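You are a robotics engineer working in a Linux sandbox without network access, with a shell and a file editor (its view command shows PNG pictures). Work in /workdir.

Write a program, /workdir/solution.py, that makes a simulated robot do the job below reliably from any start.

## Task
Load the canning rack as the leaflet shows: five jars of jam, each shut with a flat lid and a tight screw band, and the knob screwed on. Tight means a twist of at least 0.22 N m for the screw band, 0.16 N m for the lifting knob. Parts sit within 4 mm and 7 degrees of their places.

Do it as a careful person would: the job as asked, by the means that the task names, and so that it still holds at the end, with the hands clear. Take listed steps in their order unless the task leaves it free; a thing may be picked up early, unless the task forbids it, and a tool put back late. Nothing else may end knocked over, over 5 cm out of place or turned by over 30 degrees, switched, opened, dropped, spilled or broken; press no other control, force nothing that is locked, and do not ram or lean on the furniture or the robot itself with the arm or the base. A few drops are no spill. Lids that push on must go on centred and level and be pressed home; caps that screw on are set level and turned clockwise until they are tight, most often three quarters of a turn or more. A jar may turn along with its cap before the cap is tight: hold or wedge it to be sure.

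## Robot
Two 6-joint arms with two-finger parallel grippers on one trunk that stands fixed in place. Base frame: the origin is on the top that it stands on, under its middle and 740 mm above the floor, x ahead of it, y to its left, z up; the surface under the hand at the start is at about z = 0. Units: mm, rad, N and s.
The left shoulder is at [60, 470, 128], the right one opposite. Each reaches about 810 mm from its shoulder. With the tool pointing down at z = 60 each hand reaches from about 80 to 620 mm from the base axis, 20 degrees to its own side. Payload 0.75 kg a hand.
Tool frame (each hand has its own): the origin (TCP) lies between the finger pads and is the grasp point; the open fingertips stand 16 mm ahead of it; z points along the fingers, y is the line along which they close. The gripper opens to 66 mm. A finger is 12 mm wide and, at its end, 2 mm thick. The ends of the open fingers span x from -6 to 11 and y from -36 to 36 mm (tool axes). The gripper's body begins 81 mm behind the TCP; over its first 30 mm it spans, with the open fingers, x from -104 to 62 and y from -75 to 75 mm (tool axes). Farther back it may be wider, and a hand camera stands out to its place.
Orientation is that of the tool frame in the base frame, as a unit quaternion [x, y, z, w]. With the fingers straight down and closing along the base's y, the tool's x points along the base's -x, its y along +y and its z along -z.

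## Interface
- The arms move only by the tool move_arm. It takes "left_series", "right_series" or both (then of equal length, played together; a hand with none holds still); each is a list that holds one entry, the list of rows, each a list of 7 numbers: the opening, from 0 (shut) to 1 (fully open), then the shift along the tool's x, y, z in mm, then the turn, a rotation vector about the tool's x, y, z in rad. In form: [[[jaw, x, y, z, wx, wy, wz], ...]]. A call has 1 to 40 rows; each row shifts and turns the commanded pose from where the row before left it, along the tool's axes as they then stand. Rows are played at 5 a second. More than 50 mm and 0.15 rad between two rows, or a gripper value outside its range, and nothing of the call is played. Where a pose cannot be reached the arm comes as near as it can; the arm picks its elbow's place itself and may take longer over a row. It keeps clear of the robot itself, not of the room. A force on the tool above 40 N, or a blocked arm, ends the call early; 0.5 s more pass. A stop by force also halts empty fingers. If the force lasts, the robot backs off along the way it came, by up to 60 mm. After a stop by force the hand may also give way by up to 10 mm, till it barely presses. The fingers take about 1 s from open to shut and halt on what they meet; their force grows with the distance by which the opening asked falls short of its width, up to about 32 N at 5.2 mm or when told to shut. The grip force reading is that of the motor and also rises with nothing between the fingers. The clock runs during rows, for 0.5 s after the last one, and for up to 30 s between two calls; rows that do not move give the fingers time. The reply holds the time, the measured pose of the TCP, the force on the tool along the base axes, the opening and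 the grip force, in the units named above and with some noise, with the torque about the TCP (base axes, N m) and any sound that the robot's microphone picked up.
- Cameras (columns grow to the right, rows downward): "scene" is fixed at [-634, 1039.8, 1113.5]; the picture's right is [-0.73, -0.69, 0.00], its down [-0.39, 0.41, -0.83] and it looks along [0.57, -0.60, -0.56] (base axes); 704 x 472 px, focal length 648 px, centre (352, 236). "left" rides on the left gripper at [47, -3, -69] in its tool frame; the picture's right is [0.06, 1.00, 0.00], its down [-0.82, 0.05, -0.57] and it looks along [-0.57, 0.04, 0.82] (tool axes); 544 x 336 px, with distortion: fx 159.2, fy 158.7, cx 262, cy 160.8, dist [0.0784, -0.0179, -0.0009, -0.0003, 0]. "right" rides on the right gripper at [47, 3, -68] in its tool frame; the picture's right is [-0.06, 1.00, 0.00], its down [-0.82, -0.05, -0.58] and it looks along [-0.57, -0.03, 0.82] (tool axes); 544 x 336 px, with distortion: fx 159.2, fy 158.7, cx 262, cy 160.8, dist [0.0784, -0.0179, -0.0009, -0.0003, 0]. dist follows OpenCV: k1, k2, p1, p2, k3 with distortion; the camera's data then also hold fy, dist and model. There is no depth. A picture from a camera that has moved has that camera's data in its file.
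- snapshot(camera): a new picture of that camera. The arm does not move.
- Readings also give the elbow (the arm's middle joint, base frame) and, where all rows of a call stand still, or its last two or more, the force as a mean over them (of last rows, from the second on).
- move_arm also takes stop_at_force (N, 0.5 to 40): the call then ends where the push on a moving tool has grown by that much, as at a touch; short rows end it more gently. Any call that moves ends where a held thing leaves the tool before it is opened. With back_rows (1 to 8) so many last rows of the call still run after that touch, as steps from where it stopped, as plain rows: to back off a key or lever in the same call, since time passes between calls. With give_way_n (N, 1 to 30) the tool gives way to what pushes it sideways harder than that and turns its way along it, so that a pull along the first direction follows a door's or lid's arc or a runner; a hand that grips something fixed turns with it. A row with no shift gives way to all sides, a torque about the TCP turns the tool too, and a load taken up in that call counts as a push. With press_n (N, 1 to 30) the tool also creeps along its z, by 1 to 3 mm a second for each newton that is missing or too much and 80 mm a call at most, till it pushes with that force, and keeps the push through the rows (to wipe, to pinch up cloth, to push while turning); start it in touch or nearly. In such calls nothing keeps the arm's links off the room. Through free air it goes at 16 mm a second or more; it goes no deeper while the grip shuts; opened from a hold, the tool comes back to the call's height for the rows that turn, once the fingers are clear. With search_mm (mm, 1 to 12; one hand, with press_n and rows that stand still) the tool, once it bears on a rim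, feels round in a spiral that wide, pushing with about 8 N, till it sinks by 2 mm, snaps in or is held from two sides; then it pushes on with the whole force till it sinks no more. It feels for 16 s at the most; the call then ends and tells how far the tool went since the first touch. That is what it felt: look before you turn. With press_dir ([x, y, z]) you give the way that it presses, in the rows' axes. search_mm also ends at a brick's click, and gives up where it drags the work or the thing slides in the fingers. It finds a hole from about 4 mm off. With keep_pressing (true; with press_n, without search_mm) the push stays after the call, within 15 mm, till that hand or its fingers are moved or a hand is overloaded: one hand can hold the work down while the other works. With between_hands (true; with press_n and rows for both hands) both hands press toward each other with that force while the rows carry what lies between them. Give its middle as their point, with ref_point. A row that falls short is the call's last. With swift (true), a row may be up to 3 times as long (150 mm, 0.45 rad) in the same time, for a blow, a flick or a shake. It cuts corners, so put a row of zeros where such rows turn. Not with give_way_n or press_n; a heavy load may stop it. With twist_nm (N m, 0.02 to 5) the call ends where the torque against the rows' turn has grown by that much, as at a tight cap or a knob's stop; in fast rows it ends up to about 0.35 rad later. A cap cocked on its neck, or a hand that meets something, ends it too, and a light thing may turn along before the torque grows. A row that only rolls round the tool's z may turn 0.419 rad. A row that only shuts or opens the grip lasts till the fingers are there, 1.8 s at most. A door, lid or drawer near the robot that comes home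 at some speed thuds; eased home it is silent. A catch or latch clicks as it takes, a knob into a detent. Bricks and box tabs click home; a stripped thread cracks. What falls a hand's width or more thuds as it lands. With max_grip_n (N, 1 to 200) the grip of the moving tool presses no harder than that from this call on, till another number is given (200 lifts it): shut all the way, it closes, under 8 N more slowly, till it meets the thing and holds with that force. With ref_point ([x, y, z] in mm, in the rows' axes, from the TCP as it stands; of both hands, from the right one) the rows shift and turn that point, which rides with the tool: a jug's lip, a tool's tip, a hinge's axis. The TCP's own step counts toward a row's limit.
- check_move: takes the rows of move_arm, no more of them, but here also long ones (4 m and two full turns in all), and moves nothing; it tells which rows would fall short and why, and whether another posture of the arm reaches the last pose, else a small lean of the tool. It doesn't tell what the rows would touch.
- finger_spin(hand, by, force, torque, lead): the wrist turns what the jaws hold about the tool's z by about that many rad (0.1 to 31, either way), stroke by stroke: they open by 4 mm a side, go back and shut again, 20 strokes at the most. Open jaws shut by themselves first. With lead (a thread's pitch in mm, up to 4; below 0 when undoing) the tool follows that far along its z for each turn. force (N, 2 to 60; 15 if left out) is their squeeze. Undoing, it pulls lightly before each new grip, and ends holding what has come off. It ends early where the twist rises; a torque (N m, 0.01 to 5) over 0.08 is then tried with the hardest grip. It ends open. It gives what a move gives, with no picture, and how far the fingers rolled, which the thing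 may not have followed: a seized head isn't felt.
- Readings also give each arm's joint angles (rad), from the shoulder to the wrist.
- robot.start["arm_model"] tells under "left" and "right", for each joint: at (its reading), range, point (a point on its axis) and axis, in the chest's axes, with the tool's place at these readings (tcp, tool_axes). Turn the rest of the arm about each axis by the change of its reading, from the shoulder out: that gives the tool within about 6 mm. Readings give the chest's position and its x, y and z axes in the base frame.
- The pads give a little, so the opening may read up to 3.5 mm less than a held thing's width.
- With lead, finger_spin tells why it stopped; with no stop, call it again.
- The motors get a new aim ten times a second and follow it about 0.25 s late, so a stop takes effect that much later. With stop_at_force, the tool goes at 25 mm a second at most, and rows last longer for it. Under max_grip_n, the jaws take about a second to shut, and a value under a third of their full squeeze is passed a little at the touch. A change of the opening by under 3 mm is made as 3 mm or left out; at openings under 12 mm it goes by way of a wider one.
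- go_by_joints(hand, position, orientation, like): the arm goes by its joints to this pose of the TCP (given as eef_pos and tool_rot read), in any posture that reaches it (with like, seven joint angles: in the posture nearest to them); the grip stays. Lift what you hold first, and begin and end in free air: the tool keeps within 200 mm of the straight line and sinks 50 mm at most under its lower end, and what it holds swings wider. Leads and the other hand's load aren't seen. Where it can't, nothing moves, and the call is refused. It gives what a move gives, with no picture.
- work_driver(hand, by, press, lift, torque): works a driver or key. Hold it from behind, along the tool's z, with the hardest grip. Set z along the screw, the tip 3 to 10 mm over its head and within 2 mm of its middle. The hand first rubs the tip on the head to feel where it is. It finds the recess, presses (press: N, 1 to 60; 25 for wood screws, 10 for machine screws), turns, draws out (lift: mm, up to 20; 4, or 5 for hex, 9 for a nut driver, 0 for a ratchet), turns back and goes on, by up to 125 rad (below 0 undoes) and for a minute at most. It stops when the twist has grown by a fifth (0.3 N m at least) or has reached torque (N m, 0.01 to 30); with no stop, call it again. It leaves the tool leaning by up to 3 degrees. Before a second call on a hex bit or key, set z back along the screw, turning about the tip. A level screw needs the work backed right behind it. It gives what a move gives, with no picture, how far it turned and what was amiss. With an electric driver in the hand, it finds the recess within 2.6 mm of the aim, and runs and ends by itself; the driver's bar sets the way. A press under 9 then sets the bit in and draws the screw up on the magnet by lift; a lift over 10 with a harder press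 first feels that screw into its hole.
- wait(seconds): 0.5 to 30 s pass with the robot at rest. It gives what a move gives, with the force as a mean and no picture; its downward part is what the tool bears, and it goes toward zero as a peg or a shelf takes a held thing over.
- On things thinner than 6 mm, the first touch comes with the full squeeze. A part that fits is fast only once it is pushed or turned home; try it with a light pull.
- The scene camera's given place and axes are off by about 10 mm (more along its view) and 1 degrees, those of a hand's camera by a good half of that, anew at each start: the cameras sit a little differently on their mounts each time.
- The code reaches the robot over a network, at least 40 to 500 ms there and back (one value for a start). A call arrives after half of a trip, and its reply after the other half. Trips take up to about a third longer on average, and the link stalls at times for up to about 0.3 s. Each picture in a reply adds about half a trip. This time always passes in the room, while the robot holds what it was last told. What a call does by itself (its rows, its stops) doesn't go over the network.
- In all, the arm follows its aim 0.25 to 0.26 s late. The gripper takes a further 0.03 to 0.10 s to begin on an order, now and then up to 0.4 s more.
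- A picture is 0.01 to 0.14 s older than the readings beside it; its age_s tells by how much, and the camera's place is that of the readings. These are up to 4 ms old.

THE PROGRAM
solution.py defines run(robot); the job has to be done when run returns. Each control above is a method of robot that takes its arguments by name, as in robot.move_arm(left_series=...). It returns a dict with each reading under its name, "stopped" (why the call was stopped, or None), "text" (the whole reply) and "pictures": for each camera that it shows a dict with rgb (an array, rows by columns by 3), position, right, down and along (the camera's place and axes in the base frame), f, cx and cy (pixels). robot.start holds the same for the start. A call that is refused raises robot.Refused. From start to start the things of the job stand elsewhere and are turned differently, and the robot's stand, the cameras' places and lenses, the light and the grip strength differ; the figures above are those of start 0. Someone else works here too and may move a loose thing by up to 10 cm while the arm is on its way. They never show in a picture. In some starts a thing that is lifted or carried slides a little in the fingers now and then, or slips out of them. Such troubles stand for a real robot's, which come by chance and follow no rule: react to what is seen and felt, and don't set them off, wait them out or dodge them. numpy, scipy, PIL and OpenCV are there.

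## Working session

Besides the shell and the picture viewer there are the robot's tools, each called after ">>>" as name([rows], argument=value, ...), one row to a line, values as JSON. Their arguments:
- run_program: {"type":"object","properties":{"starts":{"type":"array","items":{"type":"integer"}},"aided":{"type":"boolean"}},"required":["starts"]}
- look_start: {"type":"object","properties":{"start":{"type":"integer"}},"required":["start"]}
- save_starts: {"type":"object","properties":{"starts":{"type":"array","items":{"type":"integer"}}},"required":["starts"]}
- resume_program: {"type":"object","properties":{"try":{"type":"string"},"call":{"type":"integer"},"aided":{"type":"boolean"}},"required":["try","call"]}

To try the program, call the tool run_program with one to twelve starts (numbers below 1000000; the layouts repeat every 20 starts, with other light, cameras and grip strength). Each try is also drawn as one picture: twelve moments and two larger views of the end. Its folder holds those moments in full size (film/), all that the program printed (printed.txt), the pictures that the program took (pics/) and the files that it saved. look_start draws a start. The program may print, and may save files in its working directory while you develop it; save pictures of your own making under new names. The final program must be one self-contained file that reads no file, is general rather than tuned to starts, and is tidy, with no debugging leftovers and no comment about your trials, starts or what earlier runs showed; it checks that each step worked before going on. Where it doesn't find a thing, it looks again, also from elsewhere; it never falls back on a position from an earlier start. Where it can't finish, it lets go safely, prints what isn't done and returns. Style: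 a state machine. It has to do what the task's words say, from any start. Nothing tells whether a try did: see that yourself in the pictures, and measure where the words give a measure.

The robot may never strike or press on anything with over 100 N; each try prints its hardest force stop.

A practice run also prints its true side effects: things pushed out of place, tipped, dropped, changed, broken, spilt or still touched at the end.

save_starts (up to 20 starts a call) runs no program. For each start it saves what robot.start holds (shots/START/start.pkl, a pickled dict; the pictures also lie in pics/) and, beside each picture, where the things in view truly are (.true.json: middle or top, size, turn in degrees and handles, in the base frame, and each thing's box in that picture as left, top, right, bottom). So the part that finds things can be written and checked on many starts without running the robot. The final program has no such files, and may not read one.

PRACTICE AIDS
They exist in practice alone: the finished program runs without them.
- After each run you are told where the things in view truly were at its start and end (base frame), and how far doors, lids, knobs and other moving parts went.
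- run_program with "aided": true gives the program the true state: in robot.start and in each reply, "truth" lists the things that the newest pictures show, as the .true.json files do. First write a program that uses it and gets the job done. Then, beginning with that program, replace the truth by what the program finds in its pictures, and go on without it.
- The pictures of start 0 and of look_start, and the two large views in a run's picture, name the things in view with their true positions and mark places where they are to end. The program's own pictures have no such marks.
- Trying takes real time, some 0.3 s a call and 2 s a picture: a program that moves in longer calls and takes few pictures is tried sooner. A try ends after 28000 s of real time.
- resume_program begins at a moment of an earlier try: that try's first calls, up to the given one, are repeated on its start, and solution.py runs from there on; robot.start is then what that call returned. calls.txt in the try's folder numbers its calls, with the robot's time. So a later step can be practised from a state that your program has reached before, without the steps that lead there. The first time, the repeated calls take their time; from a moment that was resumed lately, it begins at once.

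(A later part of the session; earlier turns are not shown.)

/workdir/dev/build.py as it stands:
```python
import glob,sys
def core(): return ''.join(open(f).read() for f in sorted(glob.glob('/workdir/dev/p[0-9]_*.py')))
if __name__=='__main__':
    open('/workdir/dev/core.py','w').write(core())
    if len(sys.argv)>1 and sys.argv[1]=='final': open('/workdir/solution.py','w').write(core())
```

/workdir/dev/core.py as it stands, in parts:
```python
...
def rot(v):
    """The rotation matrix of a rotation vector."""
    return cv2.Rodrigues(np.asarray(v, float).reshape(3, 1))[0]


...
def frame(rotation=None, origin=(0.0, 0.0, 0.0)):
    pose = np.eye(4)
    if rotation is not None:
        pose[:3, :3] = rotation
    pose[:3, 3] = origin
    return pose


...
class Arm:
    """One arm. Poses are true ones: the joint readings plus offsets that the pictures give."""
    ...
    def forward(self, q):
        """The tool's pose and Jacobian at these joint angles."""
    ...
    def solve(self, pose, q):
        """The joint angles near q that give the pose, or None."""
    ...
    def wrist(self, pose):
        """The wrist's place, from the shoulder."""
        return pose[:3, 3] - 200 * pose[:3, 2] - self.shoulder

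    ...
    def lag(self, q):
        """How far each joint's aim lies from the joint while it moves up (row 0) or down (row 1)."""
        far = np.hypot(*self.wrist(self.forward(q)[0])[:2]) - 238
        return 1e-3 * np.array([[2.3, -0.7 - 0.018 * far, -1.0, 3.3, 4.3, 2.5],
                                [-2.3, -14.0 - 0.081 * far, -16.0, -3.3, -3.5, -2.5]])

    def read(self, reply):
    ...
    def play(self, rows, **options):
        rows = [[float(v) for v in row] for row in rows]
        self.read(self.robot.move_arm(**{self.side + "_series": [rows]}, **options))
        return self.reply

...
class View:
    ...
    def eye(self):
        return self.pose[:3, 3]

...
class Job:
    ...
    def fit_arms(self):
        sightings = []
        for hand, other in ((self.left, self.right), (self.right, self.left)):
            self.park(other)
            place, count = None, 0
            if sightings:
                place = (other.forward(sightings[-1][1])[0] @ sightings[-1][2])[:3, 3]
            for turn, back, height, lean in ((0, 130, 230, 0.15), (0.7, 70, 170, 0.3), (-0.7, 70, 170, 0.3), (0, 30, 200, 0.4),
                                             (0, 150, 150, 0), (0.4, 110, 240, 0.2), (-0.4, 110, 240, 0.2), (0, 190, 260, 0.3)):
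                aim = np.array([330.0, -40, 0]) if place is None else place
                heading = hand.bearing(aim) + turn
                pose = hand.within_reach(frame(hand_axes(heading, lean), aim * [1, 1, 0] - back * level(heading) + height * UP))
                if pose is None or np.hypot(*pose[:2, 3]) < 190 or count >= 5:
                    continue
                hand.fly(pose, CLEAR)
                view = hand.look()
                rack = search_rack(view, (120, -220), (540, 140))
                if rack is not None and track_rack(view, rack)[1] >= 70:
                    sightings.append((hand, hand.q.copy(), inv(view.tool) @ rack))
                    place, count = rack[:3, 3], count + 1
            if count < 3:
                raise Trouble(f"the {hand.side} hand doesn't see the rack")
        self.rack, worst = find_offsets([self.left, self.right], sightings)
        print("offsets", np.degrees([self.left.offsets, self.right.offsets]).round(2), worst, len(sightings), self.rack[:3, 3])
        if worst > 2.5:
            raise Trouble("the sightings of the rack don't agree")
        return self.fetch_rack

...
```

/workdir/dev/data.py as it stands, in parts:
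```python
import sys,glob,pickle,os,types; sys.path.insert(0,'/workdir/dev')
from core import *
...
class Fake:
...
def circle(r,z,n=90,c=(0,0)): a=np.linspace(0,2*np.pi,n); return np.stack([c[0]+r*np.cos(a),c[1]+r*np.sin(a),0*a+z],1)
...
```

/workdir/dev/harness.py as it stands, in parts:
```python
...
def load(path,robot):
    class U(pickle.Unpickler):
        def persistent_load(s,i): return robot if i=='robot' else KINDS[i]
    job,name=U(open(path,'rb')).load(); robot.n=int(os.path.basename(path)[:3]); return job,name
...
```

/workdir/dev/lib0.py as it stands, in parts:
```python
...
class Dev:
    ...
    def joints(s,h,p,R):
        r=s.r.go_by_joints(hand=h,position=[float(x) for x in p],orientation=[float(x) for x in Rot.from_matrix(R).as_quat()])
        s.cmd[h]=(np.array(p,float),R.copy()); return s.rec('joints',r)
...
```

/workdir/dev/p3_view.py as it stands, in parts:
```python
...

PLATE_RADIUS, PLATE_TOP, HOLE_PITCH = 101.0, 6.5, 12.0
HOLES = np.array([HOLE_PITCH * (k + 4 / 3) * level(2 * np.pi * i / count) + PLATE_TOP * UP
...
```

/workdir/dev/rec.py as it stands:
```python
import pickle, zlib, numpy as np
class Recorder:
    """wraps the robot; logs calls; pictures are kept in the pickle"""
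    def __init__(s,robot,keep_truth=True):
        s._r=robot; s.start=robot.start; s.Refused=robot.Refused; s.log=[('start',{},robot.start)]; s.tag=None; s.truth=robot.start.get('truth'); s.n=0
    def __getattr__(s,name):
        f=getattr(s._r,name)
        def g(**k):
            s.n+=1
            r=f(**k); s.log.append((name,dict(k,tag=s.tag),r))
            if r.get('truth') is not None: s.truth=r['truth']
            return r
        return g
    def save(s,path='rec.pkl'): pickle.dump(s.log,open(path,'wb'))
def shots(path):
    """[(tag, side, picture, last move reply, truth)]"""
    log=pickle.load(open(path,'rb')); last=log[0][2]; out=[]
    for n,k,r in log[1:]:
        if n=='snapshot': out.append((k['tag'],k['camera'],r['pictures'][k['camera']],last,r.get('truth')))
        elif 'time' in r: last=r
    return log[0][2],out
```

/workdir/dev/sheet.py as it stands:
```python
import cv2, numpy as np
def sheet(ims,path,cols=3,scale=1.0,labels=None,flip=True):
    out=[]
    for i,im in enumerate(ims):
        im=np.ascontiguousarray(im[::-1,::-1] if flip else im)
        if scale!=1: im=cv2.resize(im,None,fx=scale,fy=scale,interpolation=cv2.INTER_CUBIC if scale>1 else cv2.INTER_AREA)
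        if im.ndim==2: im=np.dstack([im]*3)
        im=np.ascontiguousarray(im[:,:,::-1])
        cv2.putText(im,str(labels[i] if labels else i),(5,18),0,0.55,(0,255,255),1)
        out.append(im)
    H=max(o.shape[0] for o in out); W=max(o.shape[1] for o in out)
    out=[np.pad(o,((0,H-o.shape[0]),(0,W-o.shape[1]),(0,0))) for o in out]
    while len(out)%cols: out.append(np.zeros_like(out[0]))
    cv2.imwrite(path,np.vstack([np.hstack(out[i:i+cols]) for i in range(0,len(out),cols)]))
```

View /workdir/v/a.png

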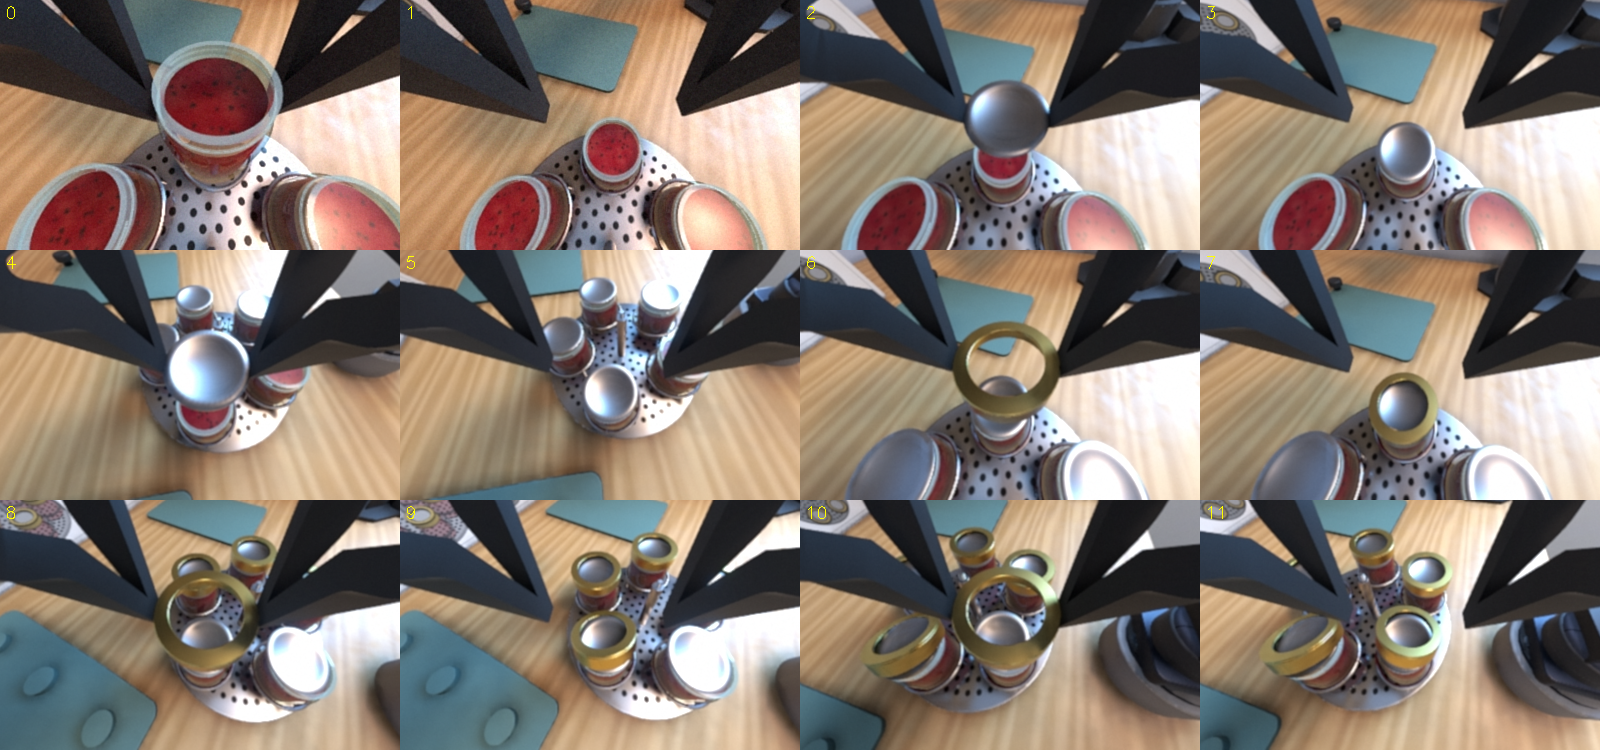

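```bash
cd /workdir; sed -i 's/101.0, 6.5, 12.0/101.0, 6.0, 12.0/' dev/p3_view.py; python3 dev/build.py; cat > dev/lagfit.py <<'E'
import sys; sys.path.insert(0,'/workdir/dev')
from data import *
def series(path,h):
    log=pickle.load(open(path,'rb')); a=Arm(Fake(log[0][2]),h); cmd=a.forward(a.aim)[0]; qc=a.aim.copy(); out=[]
    for n,k,r in log[1:]:
        if n!='move_arm' or h+'_series' not in k: continue
        way=np.zeros(6); q0=a.q.copy(); c0=qc.copy(); tr=[qc]
        for row in k[h+'_series'][0]:
            cmd=cmd@frame(rot(row[4:]),row[1:4]); q2=a.solve(cmd,qc); way=np.where(np.abs(q2-qc)>3e-4,np.sign(q2-qc),way); qc=q2; tr.append(qc)
        a.read(r); out.append(dict(q=a.q.copy(),dq=a.q-q0,dc=qc-c0,e=qc-a.q,way=way,lag=a.lag(a.q),w=a.width,tag=k['tag'],rows=len(k[h+'_series'][0]),z=a.read_pose[2,3],far=np.hypot(*a.wrist(a.read_pose)[:2]),last=(tr[-3]-tr[-4] if len(tr)>3 else qc*0),still=not np.any(k[h+'_series'][0][-1][1:]),f=a.force))
    return out
if __name__=='__main__':
  W=1600;im=np.full((900,W,3),255,'u1')
  for hi,h in enumerate(('left','right')):
    S=[s for s in series(sys.argv[1],h) if s['still']]
    for j in range(6):
        ox,oy=(j%3)*530+10,(hi*2+j//3)*225+112; cv2.line(im,(ox,oy),(ox+500,oy),(200,200,200)); cv2.putText(im,'%s j%d'%(h,j),(ox,oy-90),0,.5,(0,0,0))
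        sc=3.2 if j in(1,2) else 10; mid=np.median([s['e'][j] for s in S])*1e3; [cv2.line(im,(ox,int(oy-sc*t)),(ox+6,int(oy-sc*t)),(0,0,0)) for t in range(-30,31,5) if abs(t*sc)<110]
        for s in S:
            if abs(s['dq'][j])<1e-3: continue
            small=abs(s['dq'][j])<.01; col=(0,0,255) if s['way'][j]>0 else (255,0,0); p=(int(ox+(s['far']-100)),int(oy-sc*(s['e'][j]*1e3-mid)))
            cv2.circle(im,p,3,col,1 if small else -1)
            if s['w']<60: cv2.circle(im,p,5,(0,160,0),1)
  cv2.imwrite('/workdir/v/a.png',im)
E
python3 dev/lagfit.py runs/008_start3/rec.pkl
```

```text
(no output)
```

View /workdir/v/a.png

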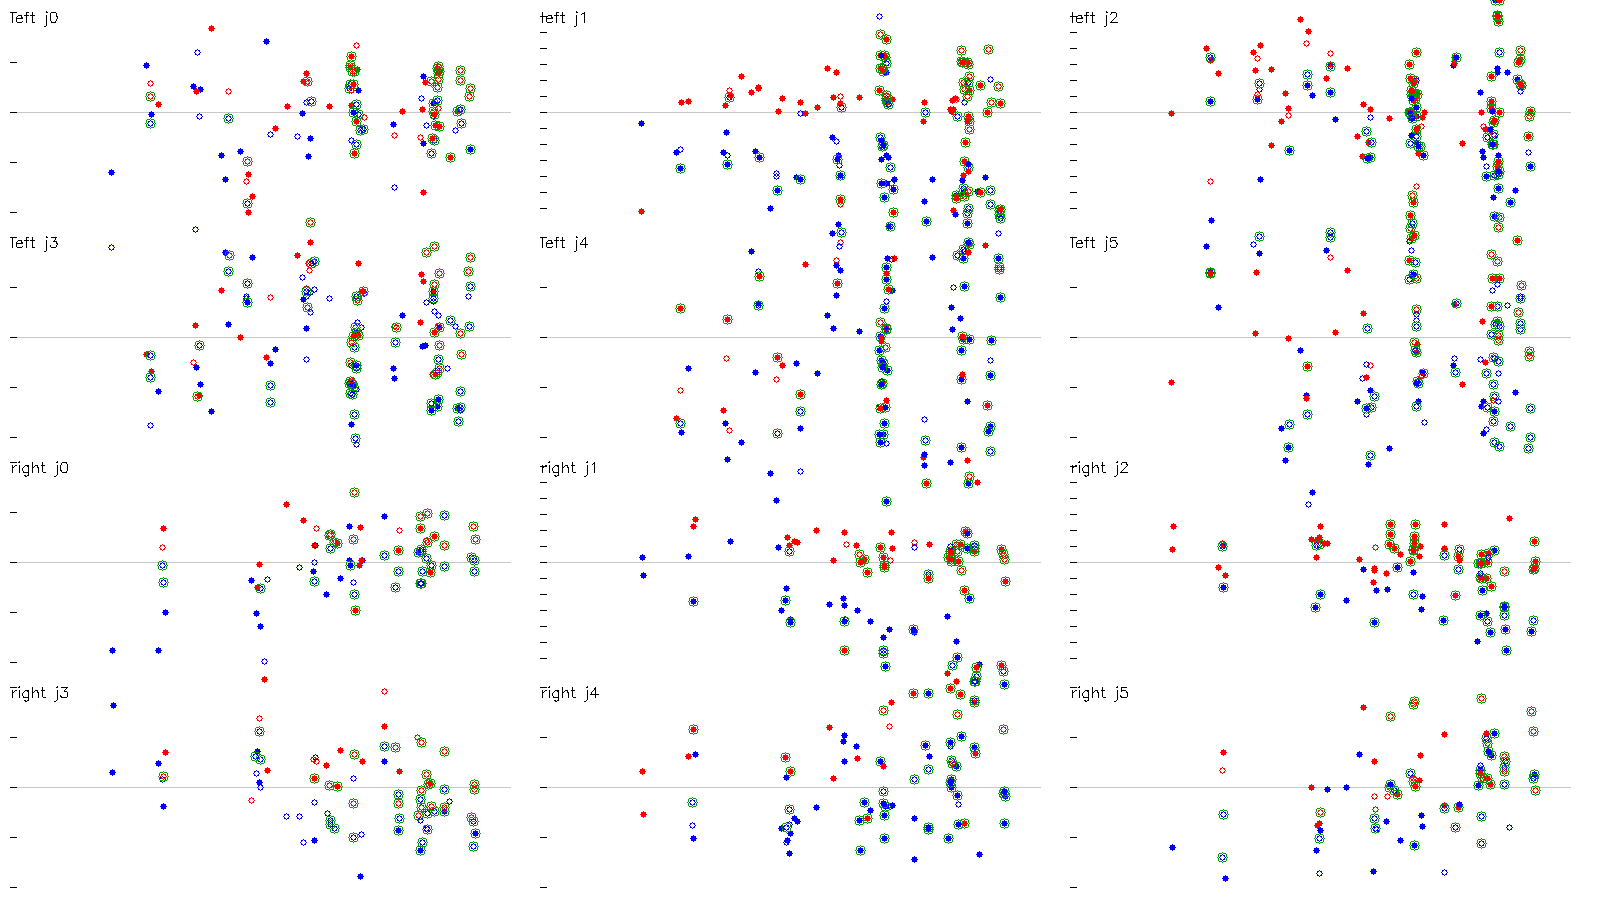

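```bash
cd /workdir; cat > dev/lagfit.py <<'E'
import sys; sys.path.insert(0,'/workdir/dev')
from data import *
def series(path,h):
    log=pickle.load(open(path,'rb')); a=Arm(Fake(log[0][2]),h); cmd=a.forward(a.aim)[0]; qc=a.aim.copy(); out=[]; way=np.zeros(6)
    for n,k,r in log[1:]:
        if n=='go_by_joints' and k['hand']==h:
            cmd=frame(Rotation.from_quat(k['orientation']).as_matrix(),k['position']); a.read(r); qc=a.solve(cmd,a.q)
        if n!='move_arm' or h+'_series' not in k: continue
        q0=a.q.copy(); c0=qc.copy()
        for row in k[h+'_series'][0]:
            cmd=cmd@frame(rot(row[4:]),row[1:4]); q2=a.solve(cmd,qc); way=np.where(np.abs(q2-qc)>3e-4,np.sign(q2-qc),way); qc=q2
        a.read(r); P,J=a.forward(a.q); J=a.forward(qc)[1]; c=cmd[:3,3]
        M=np.eye(6); M[:3,3:]=-np.array([[0,-c[2],c[1]],[c[2],0,-c[0]],[-c[1],c[0],0]])
        out.append(dict(q=a.q.copy(),dq=a.q-q0,e=qc-a.q,G=np.linalg.solve(J,M),way=way.copy(),w=a.width,tag=k['tag'],z=P[2,3],far=np.hypot(*a.wrist(P)[:2]),still=not np.any(k[h+'_series'][0][-1][1:]),Jz=J[2],f=a.force,
           fore=np.hypot(*(P[:2,3]-200*P[:2,2]-np.array(r[h+'_elbow'])[:2]))))
    return out
def feats(s,j):
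    x=(s['far']-400)/200 if j<2 else (s['fore']-270)/50; w=s['way'][j]
    return [1,w,x*(j in(1,2)),x*w*(j in(1,2)),(s['w']<56 and s['tag'] in('pick','place') and s['jar'])*s['Jz'][j]/400*(j in(1,2,4))]
if __name__=='__main__':
  W=1600;im=np.full((900,W,3),255,'u1')
  for hi,h in enumerate(('left','right')):
    S=[s for s in series(sys.argv[1],h) if s['still'] and s['tag']!='fetch_rack']
    for s in S: s['jar']=h=='right'
    A=[];b=[];ix=[]
    for i,s in enumerate(S):
        for j in range(6):
            if abs(s['dq'][j])>3e-3 and np.sign(s['dq'][j])==s['way'][j]:
                r=np.zeros(36); r[:6]=-s['G'][j]; r[6+5*j:11+5*j]=feats(s,j); A.append(r); b.append(s['e'][j]); ix.append((i,j))
    A=np.array(A);b=np.array(b);w=np.ones(len(b))
    for it in range(10): x=np.linalg.solve((A.T*w)@A+1e-9*np.eye(36),(A.T*w)@b); r=b-A@x; w=1/(1+(r/1e-3)**2)
    print(h,x[:3],x[3:6]*1e3); print(x[6:].reshape(6,5)*1e3); ix=np.array(ix); print('mad',[round(float(np.median(abs(r[ix[:,1]==j]))*1e3),2) for j in range(6)])
    for j in range(6):
        ox,oy=(j%3)*530+10,(hi*2+j//3)*225+112; cv2.line(im,(ox,oy),(ox+500,oy),(200,200,200)); cv2.putText(im,'%s j%d'%(h,j),(ox,oy-90),0,.5,(0,0,0))
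        sc=4.5 if j in(1,2) else 12; E=[(s['e']+s['G']@x[:6])[j]*1e3 for s in S]; mid=-12*(j in(1,2)); [cv2.line(im,(ox,int(oy-sc*t)),(ox+6,int(oy-sc*t)),(0,0,0)) for t in range(-30,31,5) if abs(t*sc)<110]
        for s,e in zip(S,E):
            if abs(s['dq'][j])<1e-3: continue
            small=abs(s['dq'][j])<.01; col=(0,0,255) if s['way'][j]>0 else (255,0,0); p=(int(ox+(s['far']-100)),int(oy-sc*(e-mid)))
            cv2.circle(im,p,3,col,1 if small else -1)
            if s['w']<60: cv2.circle(im,p,5,(0,160,0),1)
  cv2.imwrite('/workdir/v/a.png',im)
E
python3 dev/lagfit.py runs/008_start3/rec.pkl
```

```text
left [0.12 1.28 2.34] [-0.38  6.27  1.08]
[[ -4.49   1.02   0.     0.     0.  ]
 [-22.58  11.58  -7.07   6.16   0.  ]
 [  2.44   6.07  -7.96   2.71   0.  ]
 [  0.6    2.26   0.     0.     0.  ]
 [ -1.46   4.35   0.     0.     0.  ]
 [  1.76   2.     0.     0.     0.  ]]
mad [2.15, 3.33, 7.53, 3.98, 6.77, 5.3]
right [ 0.18 -1.39 -2.23] [-7.95  0.29 -2.06]
[[ -0.33   1.47   0.     0.     0.  ]
 [-16.38  10.13  -6.35   8.52   3.69]
 [ -9.27   6.96 -11.6    3.64  -0.03]
 [ -2.18   1.2    0.     0.     0.  ]
 [  5.59   3.47   0.     0.     4.87]
 [ -0.55   0.46   0.     0.     0.  ]]
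mad [1.16, 2.14, 3.0, 1.29, 2.77, 1.92]
```

View /workdir/v/a.png

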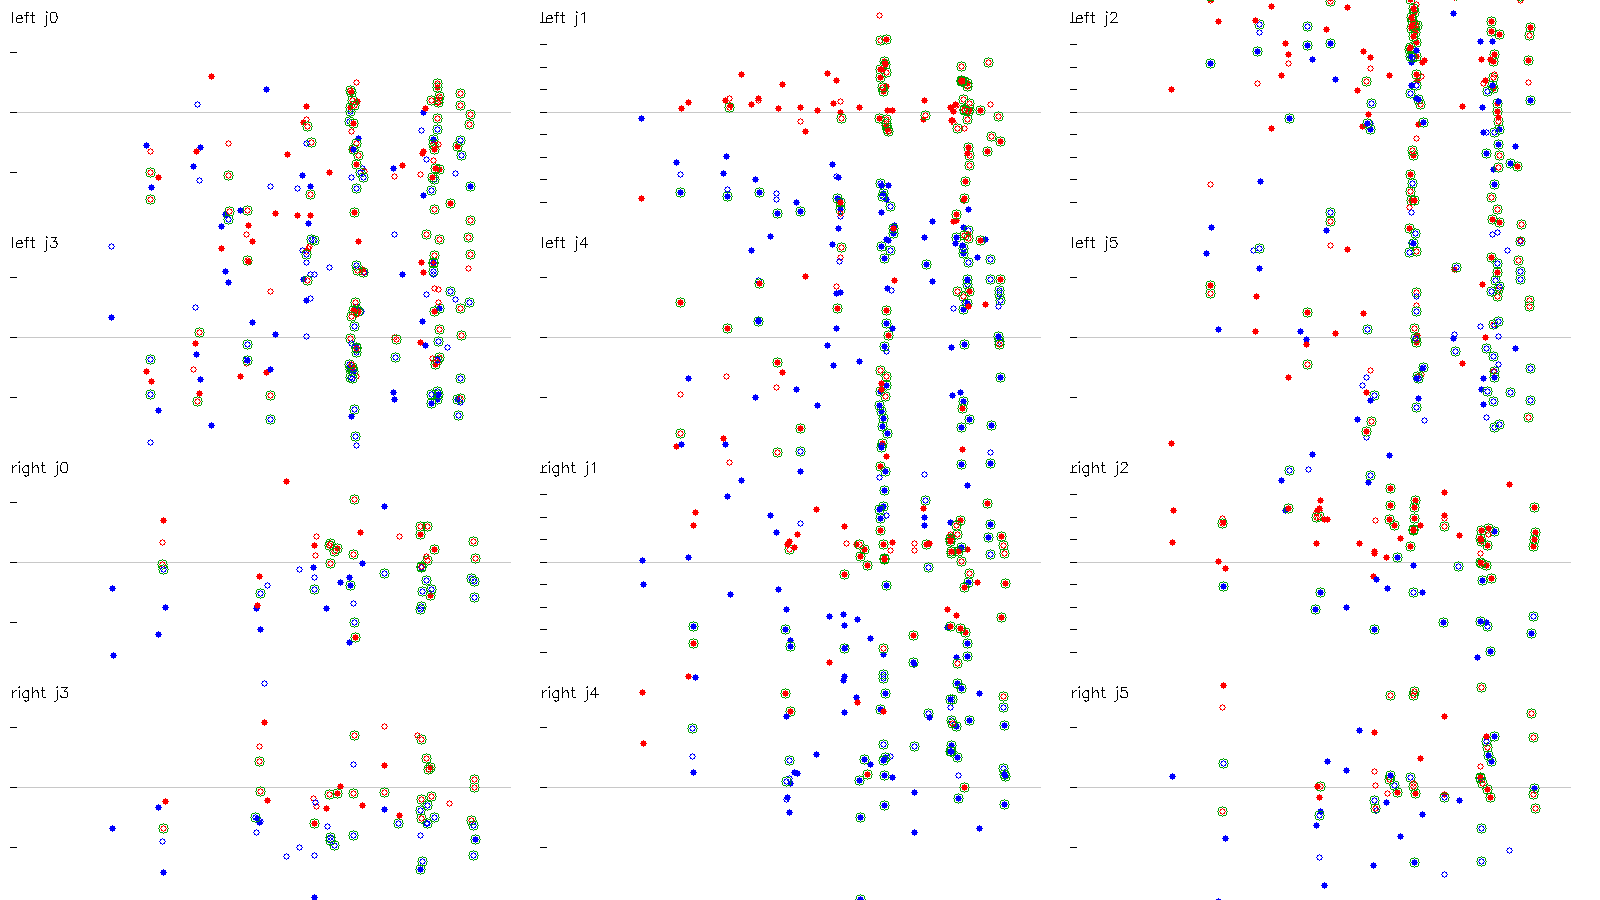

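```bash
cd /workdir; ls -la dev runs; wc -l dev/p*.py
```

```text
dev:
total 1056
drwxr-xr-x 3 agent agent   4096 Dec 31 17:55 .
drwxr-xr-x 8 agent agent   4096 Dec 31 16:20 ..
drwxr-xr-x 2 agent agent   4096 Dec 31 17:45 __pycache__
-rw-r--r-- 1 agent agent    286 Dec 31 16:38 build.py
-rw-r--r-- 1 agent agent  54255 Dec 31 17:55 core.py
-rw-r--r-- 1 agent agent   2322 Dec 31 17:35 data.py
-rw-r--r-- 1 agent agent   1946 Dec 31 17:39 dettest.py
-rw-r--r-- 1 agent agent   2214 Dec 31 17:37 dims.py
-rw-r--r-- 1 agent agent  10298 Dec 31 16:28 finger.pkl
-rw-r--r-- 1 agent agent   6699 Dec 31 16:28 fingerba.py
-rw-r--r-- 1 agent agent   1523 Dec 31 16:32 fric.py
-rw-r--r-- 1 agent agent   1306 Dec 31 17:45 harness.py
-rw-r--r-- 1 agent agent   1139 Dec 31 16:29 kin.py
-rw-r--r-- 1 agent agent   2729 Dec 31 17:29 kinfit.pkl
-rw-r--r-- 1 agent agent   2118 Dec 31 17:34 kinfit.py
-rw-r--r-- 1 agent agent 776363 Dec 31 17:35 kinobs.pkl
-rw-r--r-- 1 agent agent   2922 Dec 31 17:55 lagfit.py
-rw-r--r-- 1 agent agent   1938 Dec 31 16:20 lib0.py
-rw-r--r-- 1 agent agent   7465 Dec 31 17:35 mounts.pkl
-rw-r--r-- 1 agent agent   3842 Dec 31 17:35 offsets.pkl
-rw-r--r-- 1 agent agent   2284 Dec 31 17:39 p1_base.py
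-rw-r--r-- 1 agent agent   8094 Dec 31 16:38 p2_arm.py
-rw-r--r-- 1 agent agent  13607 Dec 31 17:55 p3_view.py
-rw-r--r-- 1 agent agent   8032 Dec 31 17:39 p4_things.py
-rw-r--r-- 1 agent agent   3833 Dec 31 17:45 p5_hand.py
-rw-r--r-- 1 agent agent  18405 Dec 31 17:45 p6_job.py
-rw-r--r-- 1 agent agent    767 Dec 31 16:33 rack0.py
-rw-r--r-- 1 agent agent   1832 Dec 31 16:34 rack1.py
-rw-r--r-- 1 agent agent   2974 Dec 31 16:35 rack2.py
-rw-r--r-- 1 agent agent   6889 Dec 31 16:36 rackposes.pkl
-rw-r--r-- 1 agent agent  59335 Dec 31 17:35 racks.pkl
-rw-r--r-- 1 agent agent    969 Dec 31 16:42 rec.py
-rw-r--r-- 1 agent agent    803 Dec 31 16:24 sheet.py
-rw-r--r-- 1 agent agent   1128 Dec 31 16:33 vis0.py

runs:
total 116
drwxr-xr-x 29 agent agent 4096 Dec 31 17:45 .
drwxr-xr-x  8 agent agent 4096 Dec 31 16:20 ..
drwxr-xr-x  4 agent agent 4096 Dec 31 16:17 002_start0
drwxr-xr-x  4 agent agent 4096 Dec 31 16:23 003_start0
drwxr-xr-x  4 agent agent 4096 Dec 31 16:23 003_start3
drwxr-xr-x  4 agent agent 4096 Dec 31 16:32 004_start0
drwxr-xr-x  4 agent agent 4096 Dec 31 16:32 004_start3
drwxr-xr-x  4 agent agent 4096 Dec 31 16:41 005_start0
drwxr-xr-x  4 agent agent 4096 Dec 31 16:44 006_start20
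drwxr-xr-x  4 agent agent 4096 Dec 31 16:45 006_start21
drwxr-xr-x  4 agent agent 4096 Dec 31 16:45 006_start22
drwxr-xr-x  4 agent agent 4096 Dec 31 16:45 006_start23
drwxr-xr-x  4 agent agent 4096 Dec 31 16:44 006_start24
drwxr-xr-x  4 agent agent 4096 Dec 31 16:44 006_start25
drwxr-xr-x  4 agent agent 4096 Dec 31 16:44 006_start26
drwxr-xr-x  4 agent agent 4096 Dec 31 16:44 006_start27
drwxr-xr-x  4 agent agent 4096 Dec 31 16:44 006_start28
drwxr-xr-x  4 agent agent 4096 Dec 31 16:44 006_start29
drwxr-xr-x  4 agent agent 4096 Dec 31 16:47 007_start30
drwxr-xr-x  4 agent agent 4096 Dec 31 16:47 007_start31
drwxr-xr-x  4 agent agent 4096 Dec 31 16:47 007_start32
drwxr-xr-x  4 agent agent 4096 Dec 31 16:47 007_start33
drwxr-xr-x  4 agent agent 4096 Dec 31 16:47 007_start34
drwxr-xr-x  4 agent agent 4096 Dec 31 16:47 007_start35
drwxr-xr-x  4 agent agent 4096 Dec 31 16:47 007_start36
drwxr-xr-x  4 agent agent 4096 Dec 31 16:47 007_start37
drwxr-xr-x  4 agent agent 4096 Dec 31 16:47 007_start38
drwxr-xr-x  4 agent agent 4096 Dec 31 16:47 007_start39
drwxr-xr-x  5 agent agent 4096 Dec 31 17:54 008_start3
   94 dev/p1_base.py
  169 dev/p2_arm.py
  271 dev/p3_view.py
  149 dev/p4_things.py
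   91 dev/p5_hand.py
  353 dev/p6_job.py
 1127 total
```

```bash
cd /workdir/dev; cat p1_base.py p2_arm.py
```

```text
from functools import cached_property

import cv2
import numpy as np
from scipy import ndimage
from scipy.optimize import least_squares
from scipy.spatial import cKDTree
from scipy.spatial.transform import Rotation

# ---------------------------------------------------------------- geometry (mm, rad)

UP = np.array([0.0, 0.0, 1.0])


def unit(v):
    v = np.asarray(v, float)
    return v / (np.linalg.norm(v, axis=-1, keepdims=True) + 1e-12)


def rot(v):
    """The rotation matrix of a rotation vector."""
    return cv2.Rodrigues(np.asarray(v, float).reshape(3, 1))[0]


def rotvec(m):
    return Rotation.from_matrix(m).as_rotvec()


def frame(rotation=None, origin=(0.0, 0.0, 0.0)):
    pose = np.eye(4)
    if rotation is not None:
        pose[:3, :3] = rotation
    pose[:3, 3] = origin
    return pose


def inv(pose):
    return frame(pose[:3, :3].T, -pose[:3, :3].T @ pose[:3, 3])


def apply(pose, points):
    return np.asarray(points, float) @ pose[:3, :3].T + pose[:3, 3]


def shifted(pose, by):
    return frame(pose[:3, :3], pose[:3, 3] + by)


def raised(pose, by):
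    return shifted(pose, UP * by)


def nudged(pose, x):
    """The pose shifted by x[:3] and turned about its own origin by x[3:], in the outer axes."""
    return frame(rot(x[3:]) @ pose[:3, :3], pose[:3, 3] + x[:3])


def difference(pose, other):
    """The x for which nudged(other, x) is pose."""
    return np.r_[pose[:3, 3] - other[:3, 3], rotvec(pose[:3, :3] @ other[:3, :3].T)]


def swing(a, b):
    """The shortest rotation that takes direction a to direction b."""
    a, b = unit(a), unit(b)
    axis = np.cross(a, b)
    return rot(unit(axis) * np.arctan2(np.linalg.norm(axis), a @ b))


def angle(a, b):
    return float(np.arccos(np.clip(unit(a) @ unit(b), -1, 1)))


def wrap(a):
    return (a + np.pi) % (2 * np.pi) - np.pi


def heading_of(v):
    return float(np.arctan2(v[1], v[0]))


def level(a):
    """The level unit vector of a heading."""
    return np.array([np.cos(a), np.sin(a), 0.0])


def hand_axes(heading, lean=0.0):
    """Tool axes with the fingers down, the camera facing the heading and the fingers leant toward it."""
    return rot(UP * heading) @ rot([0, -lean, 0]) @ np.diag([-1.0, 1.0, -1.0])


class Trouble(Exception):
    """A step did not work."""


# ---------------------------------------------------------------- the arms

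JOINTS = [0, 1, 3, 4, 5, 6]
FULL_OPENING = 66.0
WEIGHTS = np.array([1, 1, 1, 200, 200, 200.0])


class Arm:
    """One arm. Poses are true ones: the joint readings plus offsets that the pictures give."""

    def __init__(self, robot, side):
        self.robot, self.side = robot, side
        model = robot.start["arm_model"][side]
        chest = np.array(robot.start["chest position"])
        self.rest = np.array(model["at"])[JOINTS]
        self.limits = np.array(model["range"])[JOINTS]
        self.pivots = np.array(model["point"])[JOINTS] + chest
        self.axes = unit(np.array(model["axis"])[JOINTS])
        self.tool = frame(rot(rotvec(np.array(model["tool_axes"]).T)), np.array(model["tcp"]) + chest)
        self.shoulder = self.pivots[1]
        self.offsets = np.zeros(6)
        self.jaw = 1.0
        self.read(robot.start)
        self.aim = self.q + self.lag(self.q).mean(0)

    def forward(self, q):
        """The tool's pose and Jacobian at these joint angles."""
        turn, shift = np.eye(3), np.zeros(3)
        axes, pivots = np.empty((6, 3)), np.empty((6, 3))
        for j in range(6):
            axes[j], pivots[j] = turn @ self.axes[j], turn @ self.pivots[j] + shift
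            turn = turn @ rot(self.axes[j] * (q[j] - self.rest[j]))
            shift = pivots[j] - turn @ self.pivots[j]
        pose = frame(turn, shift) @ self.tool
        return pose, np.vstack([np.cross(axes, pose[:3, 3] - pivots).T, axes.T])

    def solve(self, pose, q):
        """The joint angles near q that give the pose, or None."""
        q = np.array(q, float)
        for _ in range(30):
            now, jacobian = self.forward(q)
            error = difference(pose, now) * WEIGHTS
            if np.linalg.norm(error) < 0.01:
                return q
            jacobian = jacobian * WEIGHTS[:, None]
            step = np.linalg.solve(jacobian.T @ jacobian + 4 * np.eye(6), jacobian.T @ error)
            q += step * min(1.0, 0.4 / (np.abs(step).max() + 1e-9))
        return None

    def wrist(self, pose):
        """The wrist's place, from the shoulder."""
        return pose[:3, 3] - 200 * pose[:3, 2] - self.shoulder

    def posture(self, pose):
        """The elbow-up joint angles for a pose, or None if it is out of comfortable reach."""
        wrist = self.wrist(pose)
        if np.linalg.norm(wrist) > 590 or np.hypot(*wrist[:2]) < 135:
            return None
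        bearing = heading_of(wrist)
        guess = self.rest.copy()
        guess[0] += self.axes[0, 2] * wrap(bearing - heading_of(self.wrist(self.tool)))
        turn = rotvec(pose[:3, :3] @ self.forward(guess)[0][:3, :3].T)[2]
        guess[5] = wrap(guess[5] + np.sign(self.axes[5, 2]) * turn)
        q = self.solve(pose, guess)
        if q is None or (q < self.limits[:, 0] + 0.1).any() or (q > self.limits[:, 1] - 0.1).any():
            return None
        return q

    def lag(self, q):
        """How far each joint's aim lies from the joint while it moves up (row 0) or down (row 1)."""
        far = np.hypot(*self.wrist(self.forward(q)[0])[:2]) - 238
        return 1e-3 * np.array([[2.3, -0.7 - 0.018 * far, -1.0, 3.3, 4.3, 2.5],
                                [-2.3, -14.0 - 0.081 * far, -16.0, -3.3, -3.5, -2.5]])

    def read(self, reply):
        self.reply = reply
        q = np.array(reply[self.side + "_joint angles"])[JOINTS]
        self.read_pose = frame(Rotation.from_quat(reply[self.side + "_tool_rot"]).as_matrix(),
                               reply[self.side + "_eef_pos"])
        exact = self.solve(self.read_pose, q)
        self.q = q if exact is None else exact
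        self.width = float(reply[self.side + "_width"])
        self.force = np.array(reply.get(self.side + "_mean force", reply[self.side + "_contact_force"]), float)

    @property
    def pose(self):
        return self.forward(self.q + self.offsets)[0]

    def play(self, rows, **options):
        rows = [[float(v) for v in row] for row in rows]
        self.read(self.robot.move_arm(**{self.side + "_series": [rows]}, **options))
        return self.reply

    def still(self, count):
        return [[self.jaw, 0, 0, 0, 0, 0, 0]] * count

    def set_jaw(self, width, rows=3, **options):
        self.jaw = float(np.clip(width / FULL_OPENING, 0, 1))
        self.play(self.still(rows), **options)

    def track(self, poses, step):
        """Joint readings, one set a row, along straight lines through the poses."""
        q, here, track = self.q + self.offsets, self.pose, []
        for pose, stride in zip(poses, np.broadcast_to(step, len(poses))):
            gap = difference(pose, here)
            count = int(max(1, np.ceil(np.linalg.norm(gap[:3]) / stride), np.ceil(np.linalg.norm(gap[3:]) / 0.12)))
            for i in range(1, count + 1):
                q = self.solve(nudged(here, gap * i / count), q)
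                if q is None or (q < self.limits[:, 0]).any() or (q > self.limits[:, 1]).any():
                    raise Trouble(f"the {self.side} arm can't reach {np.round(pose[:3, 3])}")
                track.append(q - self.offsets)
            here = pose
        return track

    def follow(self, track, free=True, settle=2, **options):
        """Runs along the joint track, aiming each joint ahead by its sag and friction."""
        rows, q, aim, way = [], self.q.copy(), self.aim.copy(), np.zeros(6)
        for goal in track:
            moves = np.abs(goal - q) > 6e-4
            way = np.where(moves, np.sign(goal - q), way)
            q = np.where(moves, goal, q)
            up, down = q + self.lag(q)
            after = np.where(way > 0, up, np.where(way < 0, down, np.clip(aim, down, up)))
            start, end = self.forward(aim)[0], self.forward(after)[0]
            gap = difference(end, start)
            count = int(max(1, np.ceil(np.linalg.norm(gap[:3]) / 49), np.ceil(np.linalg.norm(gap[3:]) / 0.148)))
            for i in range(count):
                leg = inv(nudged(start, gap * i / count)) @ nudged(start, gap * (i + 1) / count)
                rows.append([self.jaw, *leg[:3, 3], *rotvec(leg[:3, :3])])
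            aim = after
        rows += self.still(settle)
        before = self.q.copy()
        while rows and not self.play(rows[:40], **options)["stopped"]:
            rows = rows[40:]
        self.aim = aim
        up, down = self.q + self.lag(self.q)
        if rows or np.abs(self.q - q).max() > 0.06:
            self.aim = (up + down) / 2
            return False
        if free:
            slid = (way != 0) & ((np.abs(self.q - before) > 4e-4) | ((q - self.q) * way > 0))
            self.aim = np.where(slid, aim + 0.7 * (np.where(way > 0, up, down) - aim), aim)
        return True

    def move(self, *poses, step=30.0, **options):
        """Straight lines through the poses; tells whether the whole way was run."""
        return self.follow(self.track(poses, step), **options)

    def travel(self, pose, step=30.0):
        """To a far pose in free air, by an even change of the joints at an even height."""
        goal = self.posture(pose)
        if goal is None:
            raise Trouble(f"the {self.side} arm can't reach {np.round(pose[:3, 3])}")
        start, low, high = self.q + self.offsets, self.pose[2, 3], pose[2, 3]
        way = [self.forward(start + (goal - start) * t)[0] for t in np.linspace(0, 1, 9)[1:]]
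        for t, stop in zip(np.linspace(0, 1, 9)[1:], way):
            stop[2, 3] = low + (high - low) * t
        gaps = [difference(b, a) for a, b in zip([self.pose] + way, way)]
        size = max(max(np.linalg.norm(g[:3]) / step, np.linalg.norm(g[3:]) / 0.12) for g in gaps)
        return self.move(*(way if size > 0.6 else way[1::2] if size > 0.25 else way[-1:]), step=step)

    def settle_at(self, pose, within=0.7, step=15.0):
        """Moves to the pose and takes out what is left of the error."""
        for _ in range(3):
            self.move(pose, step=step)
            if np.linalg.norm(difference(pose, self.pose) * [1, 1, 0.6, 60, 60, 30]) < within:
                break
```

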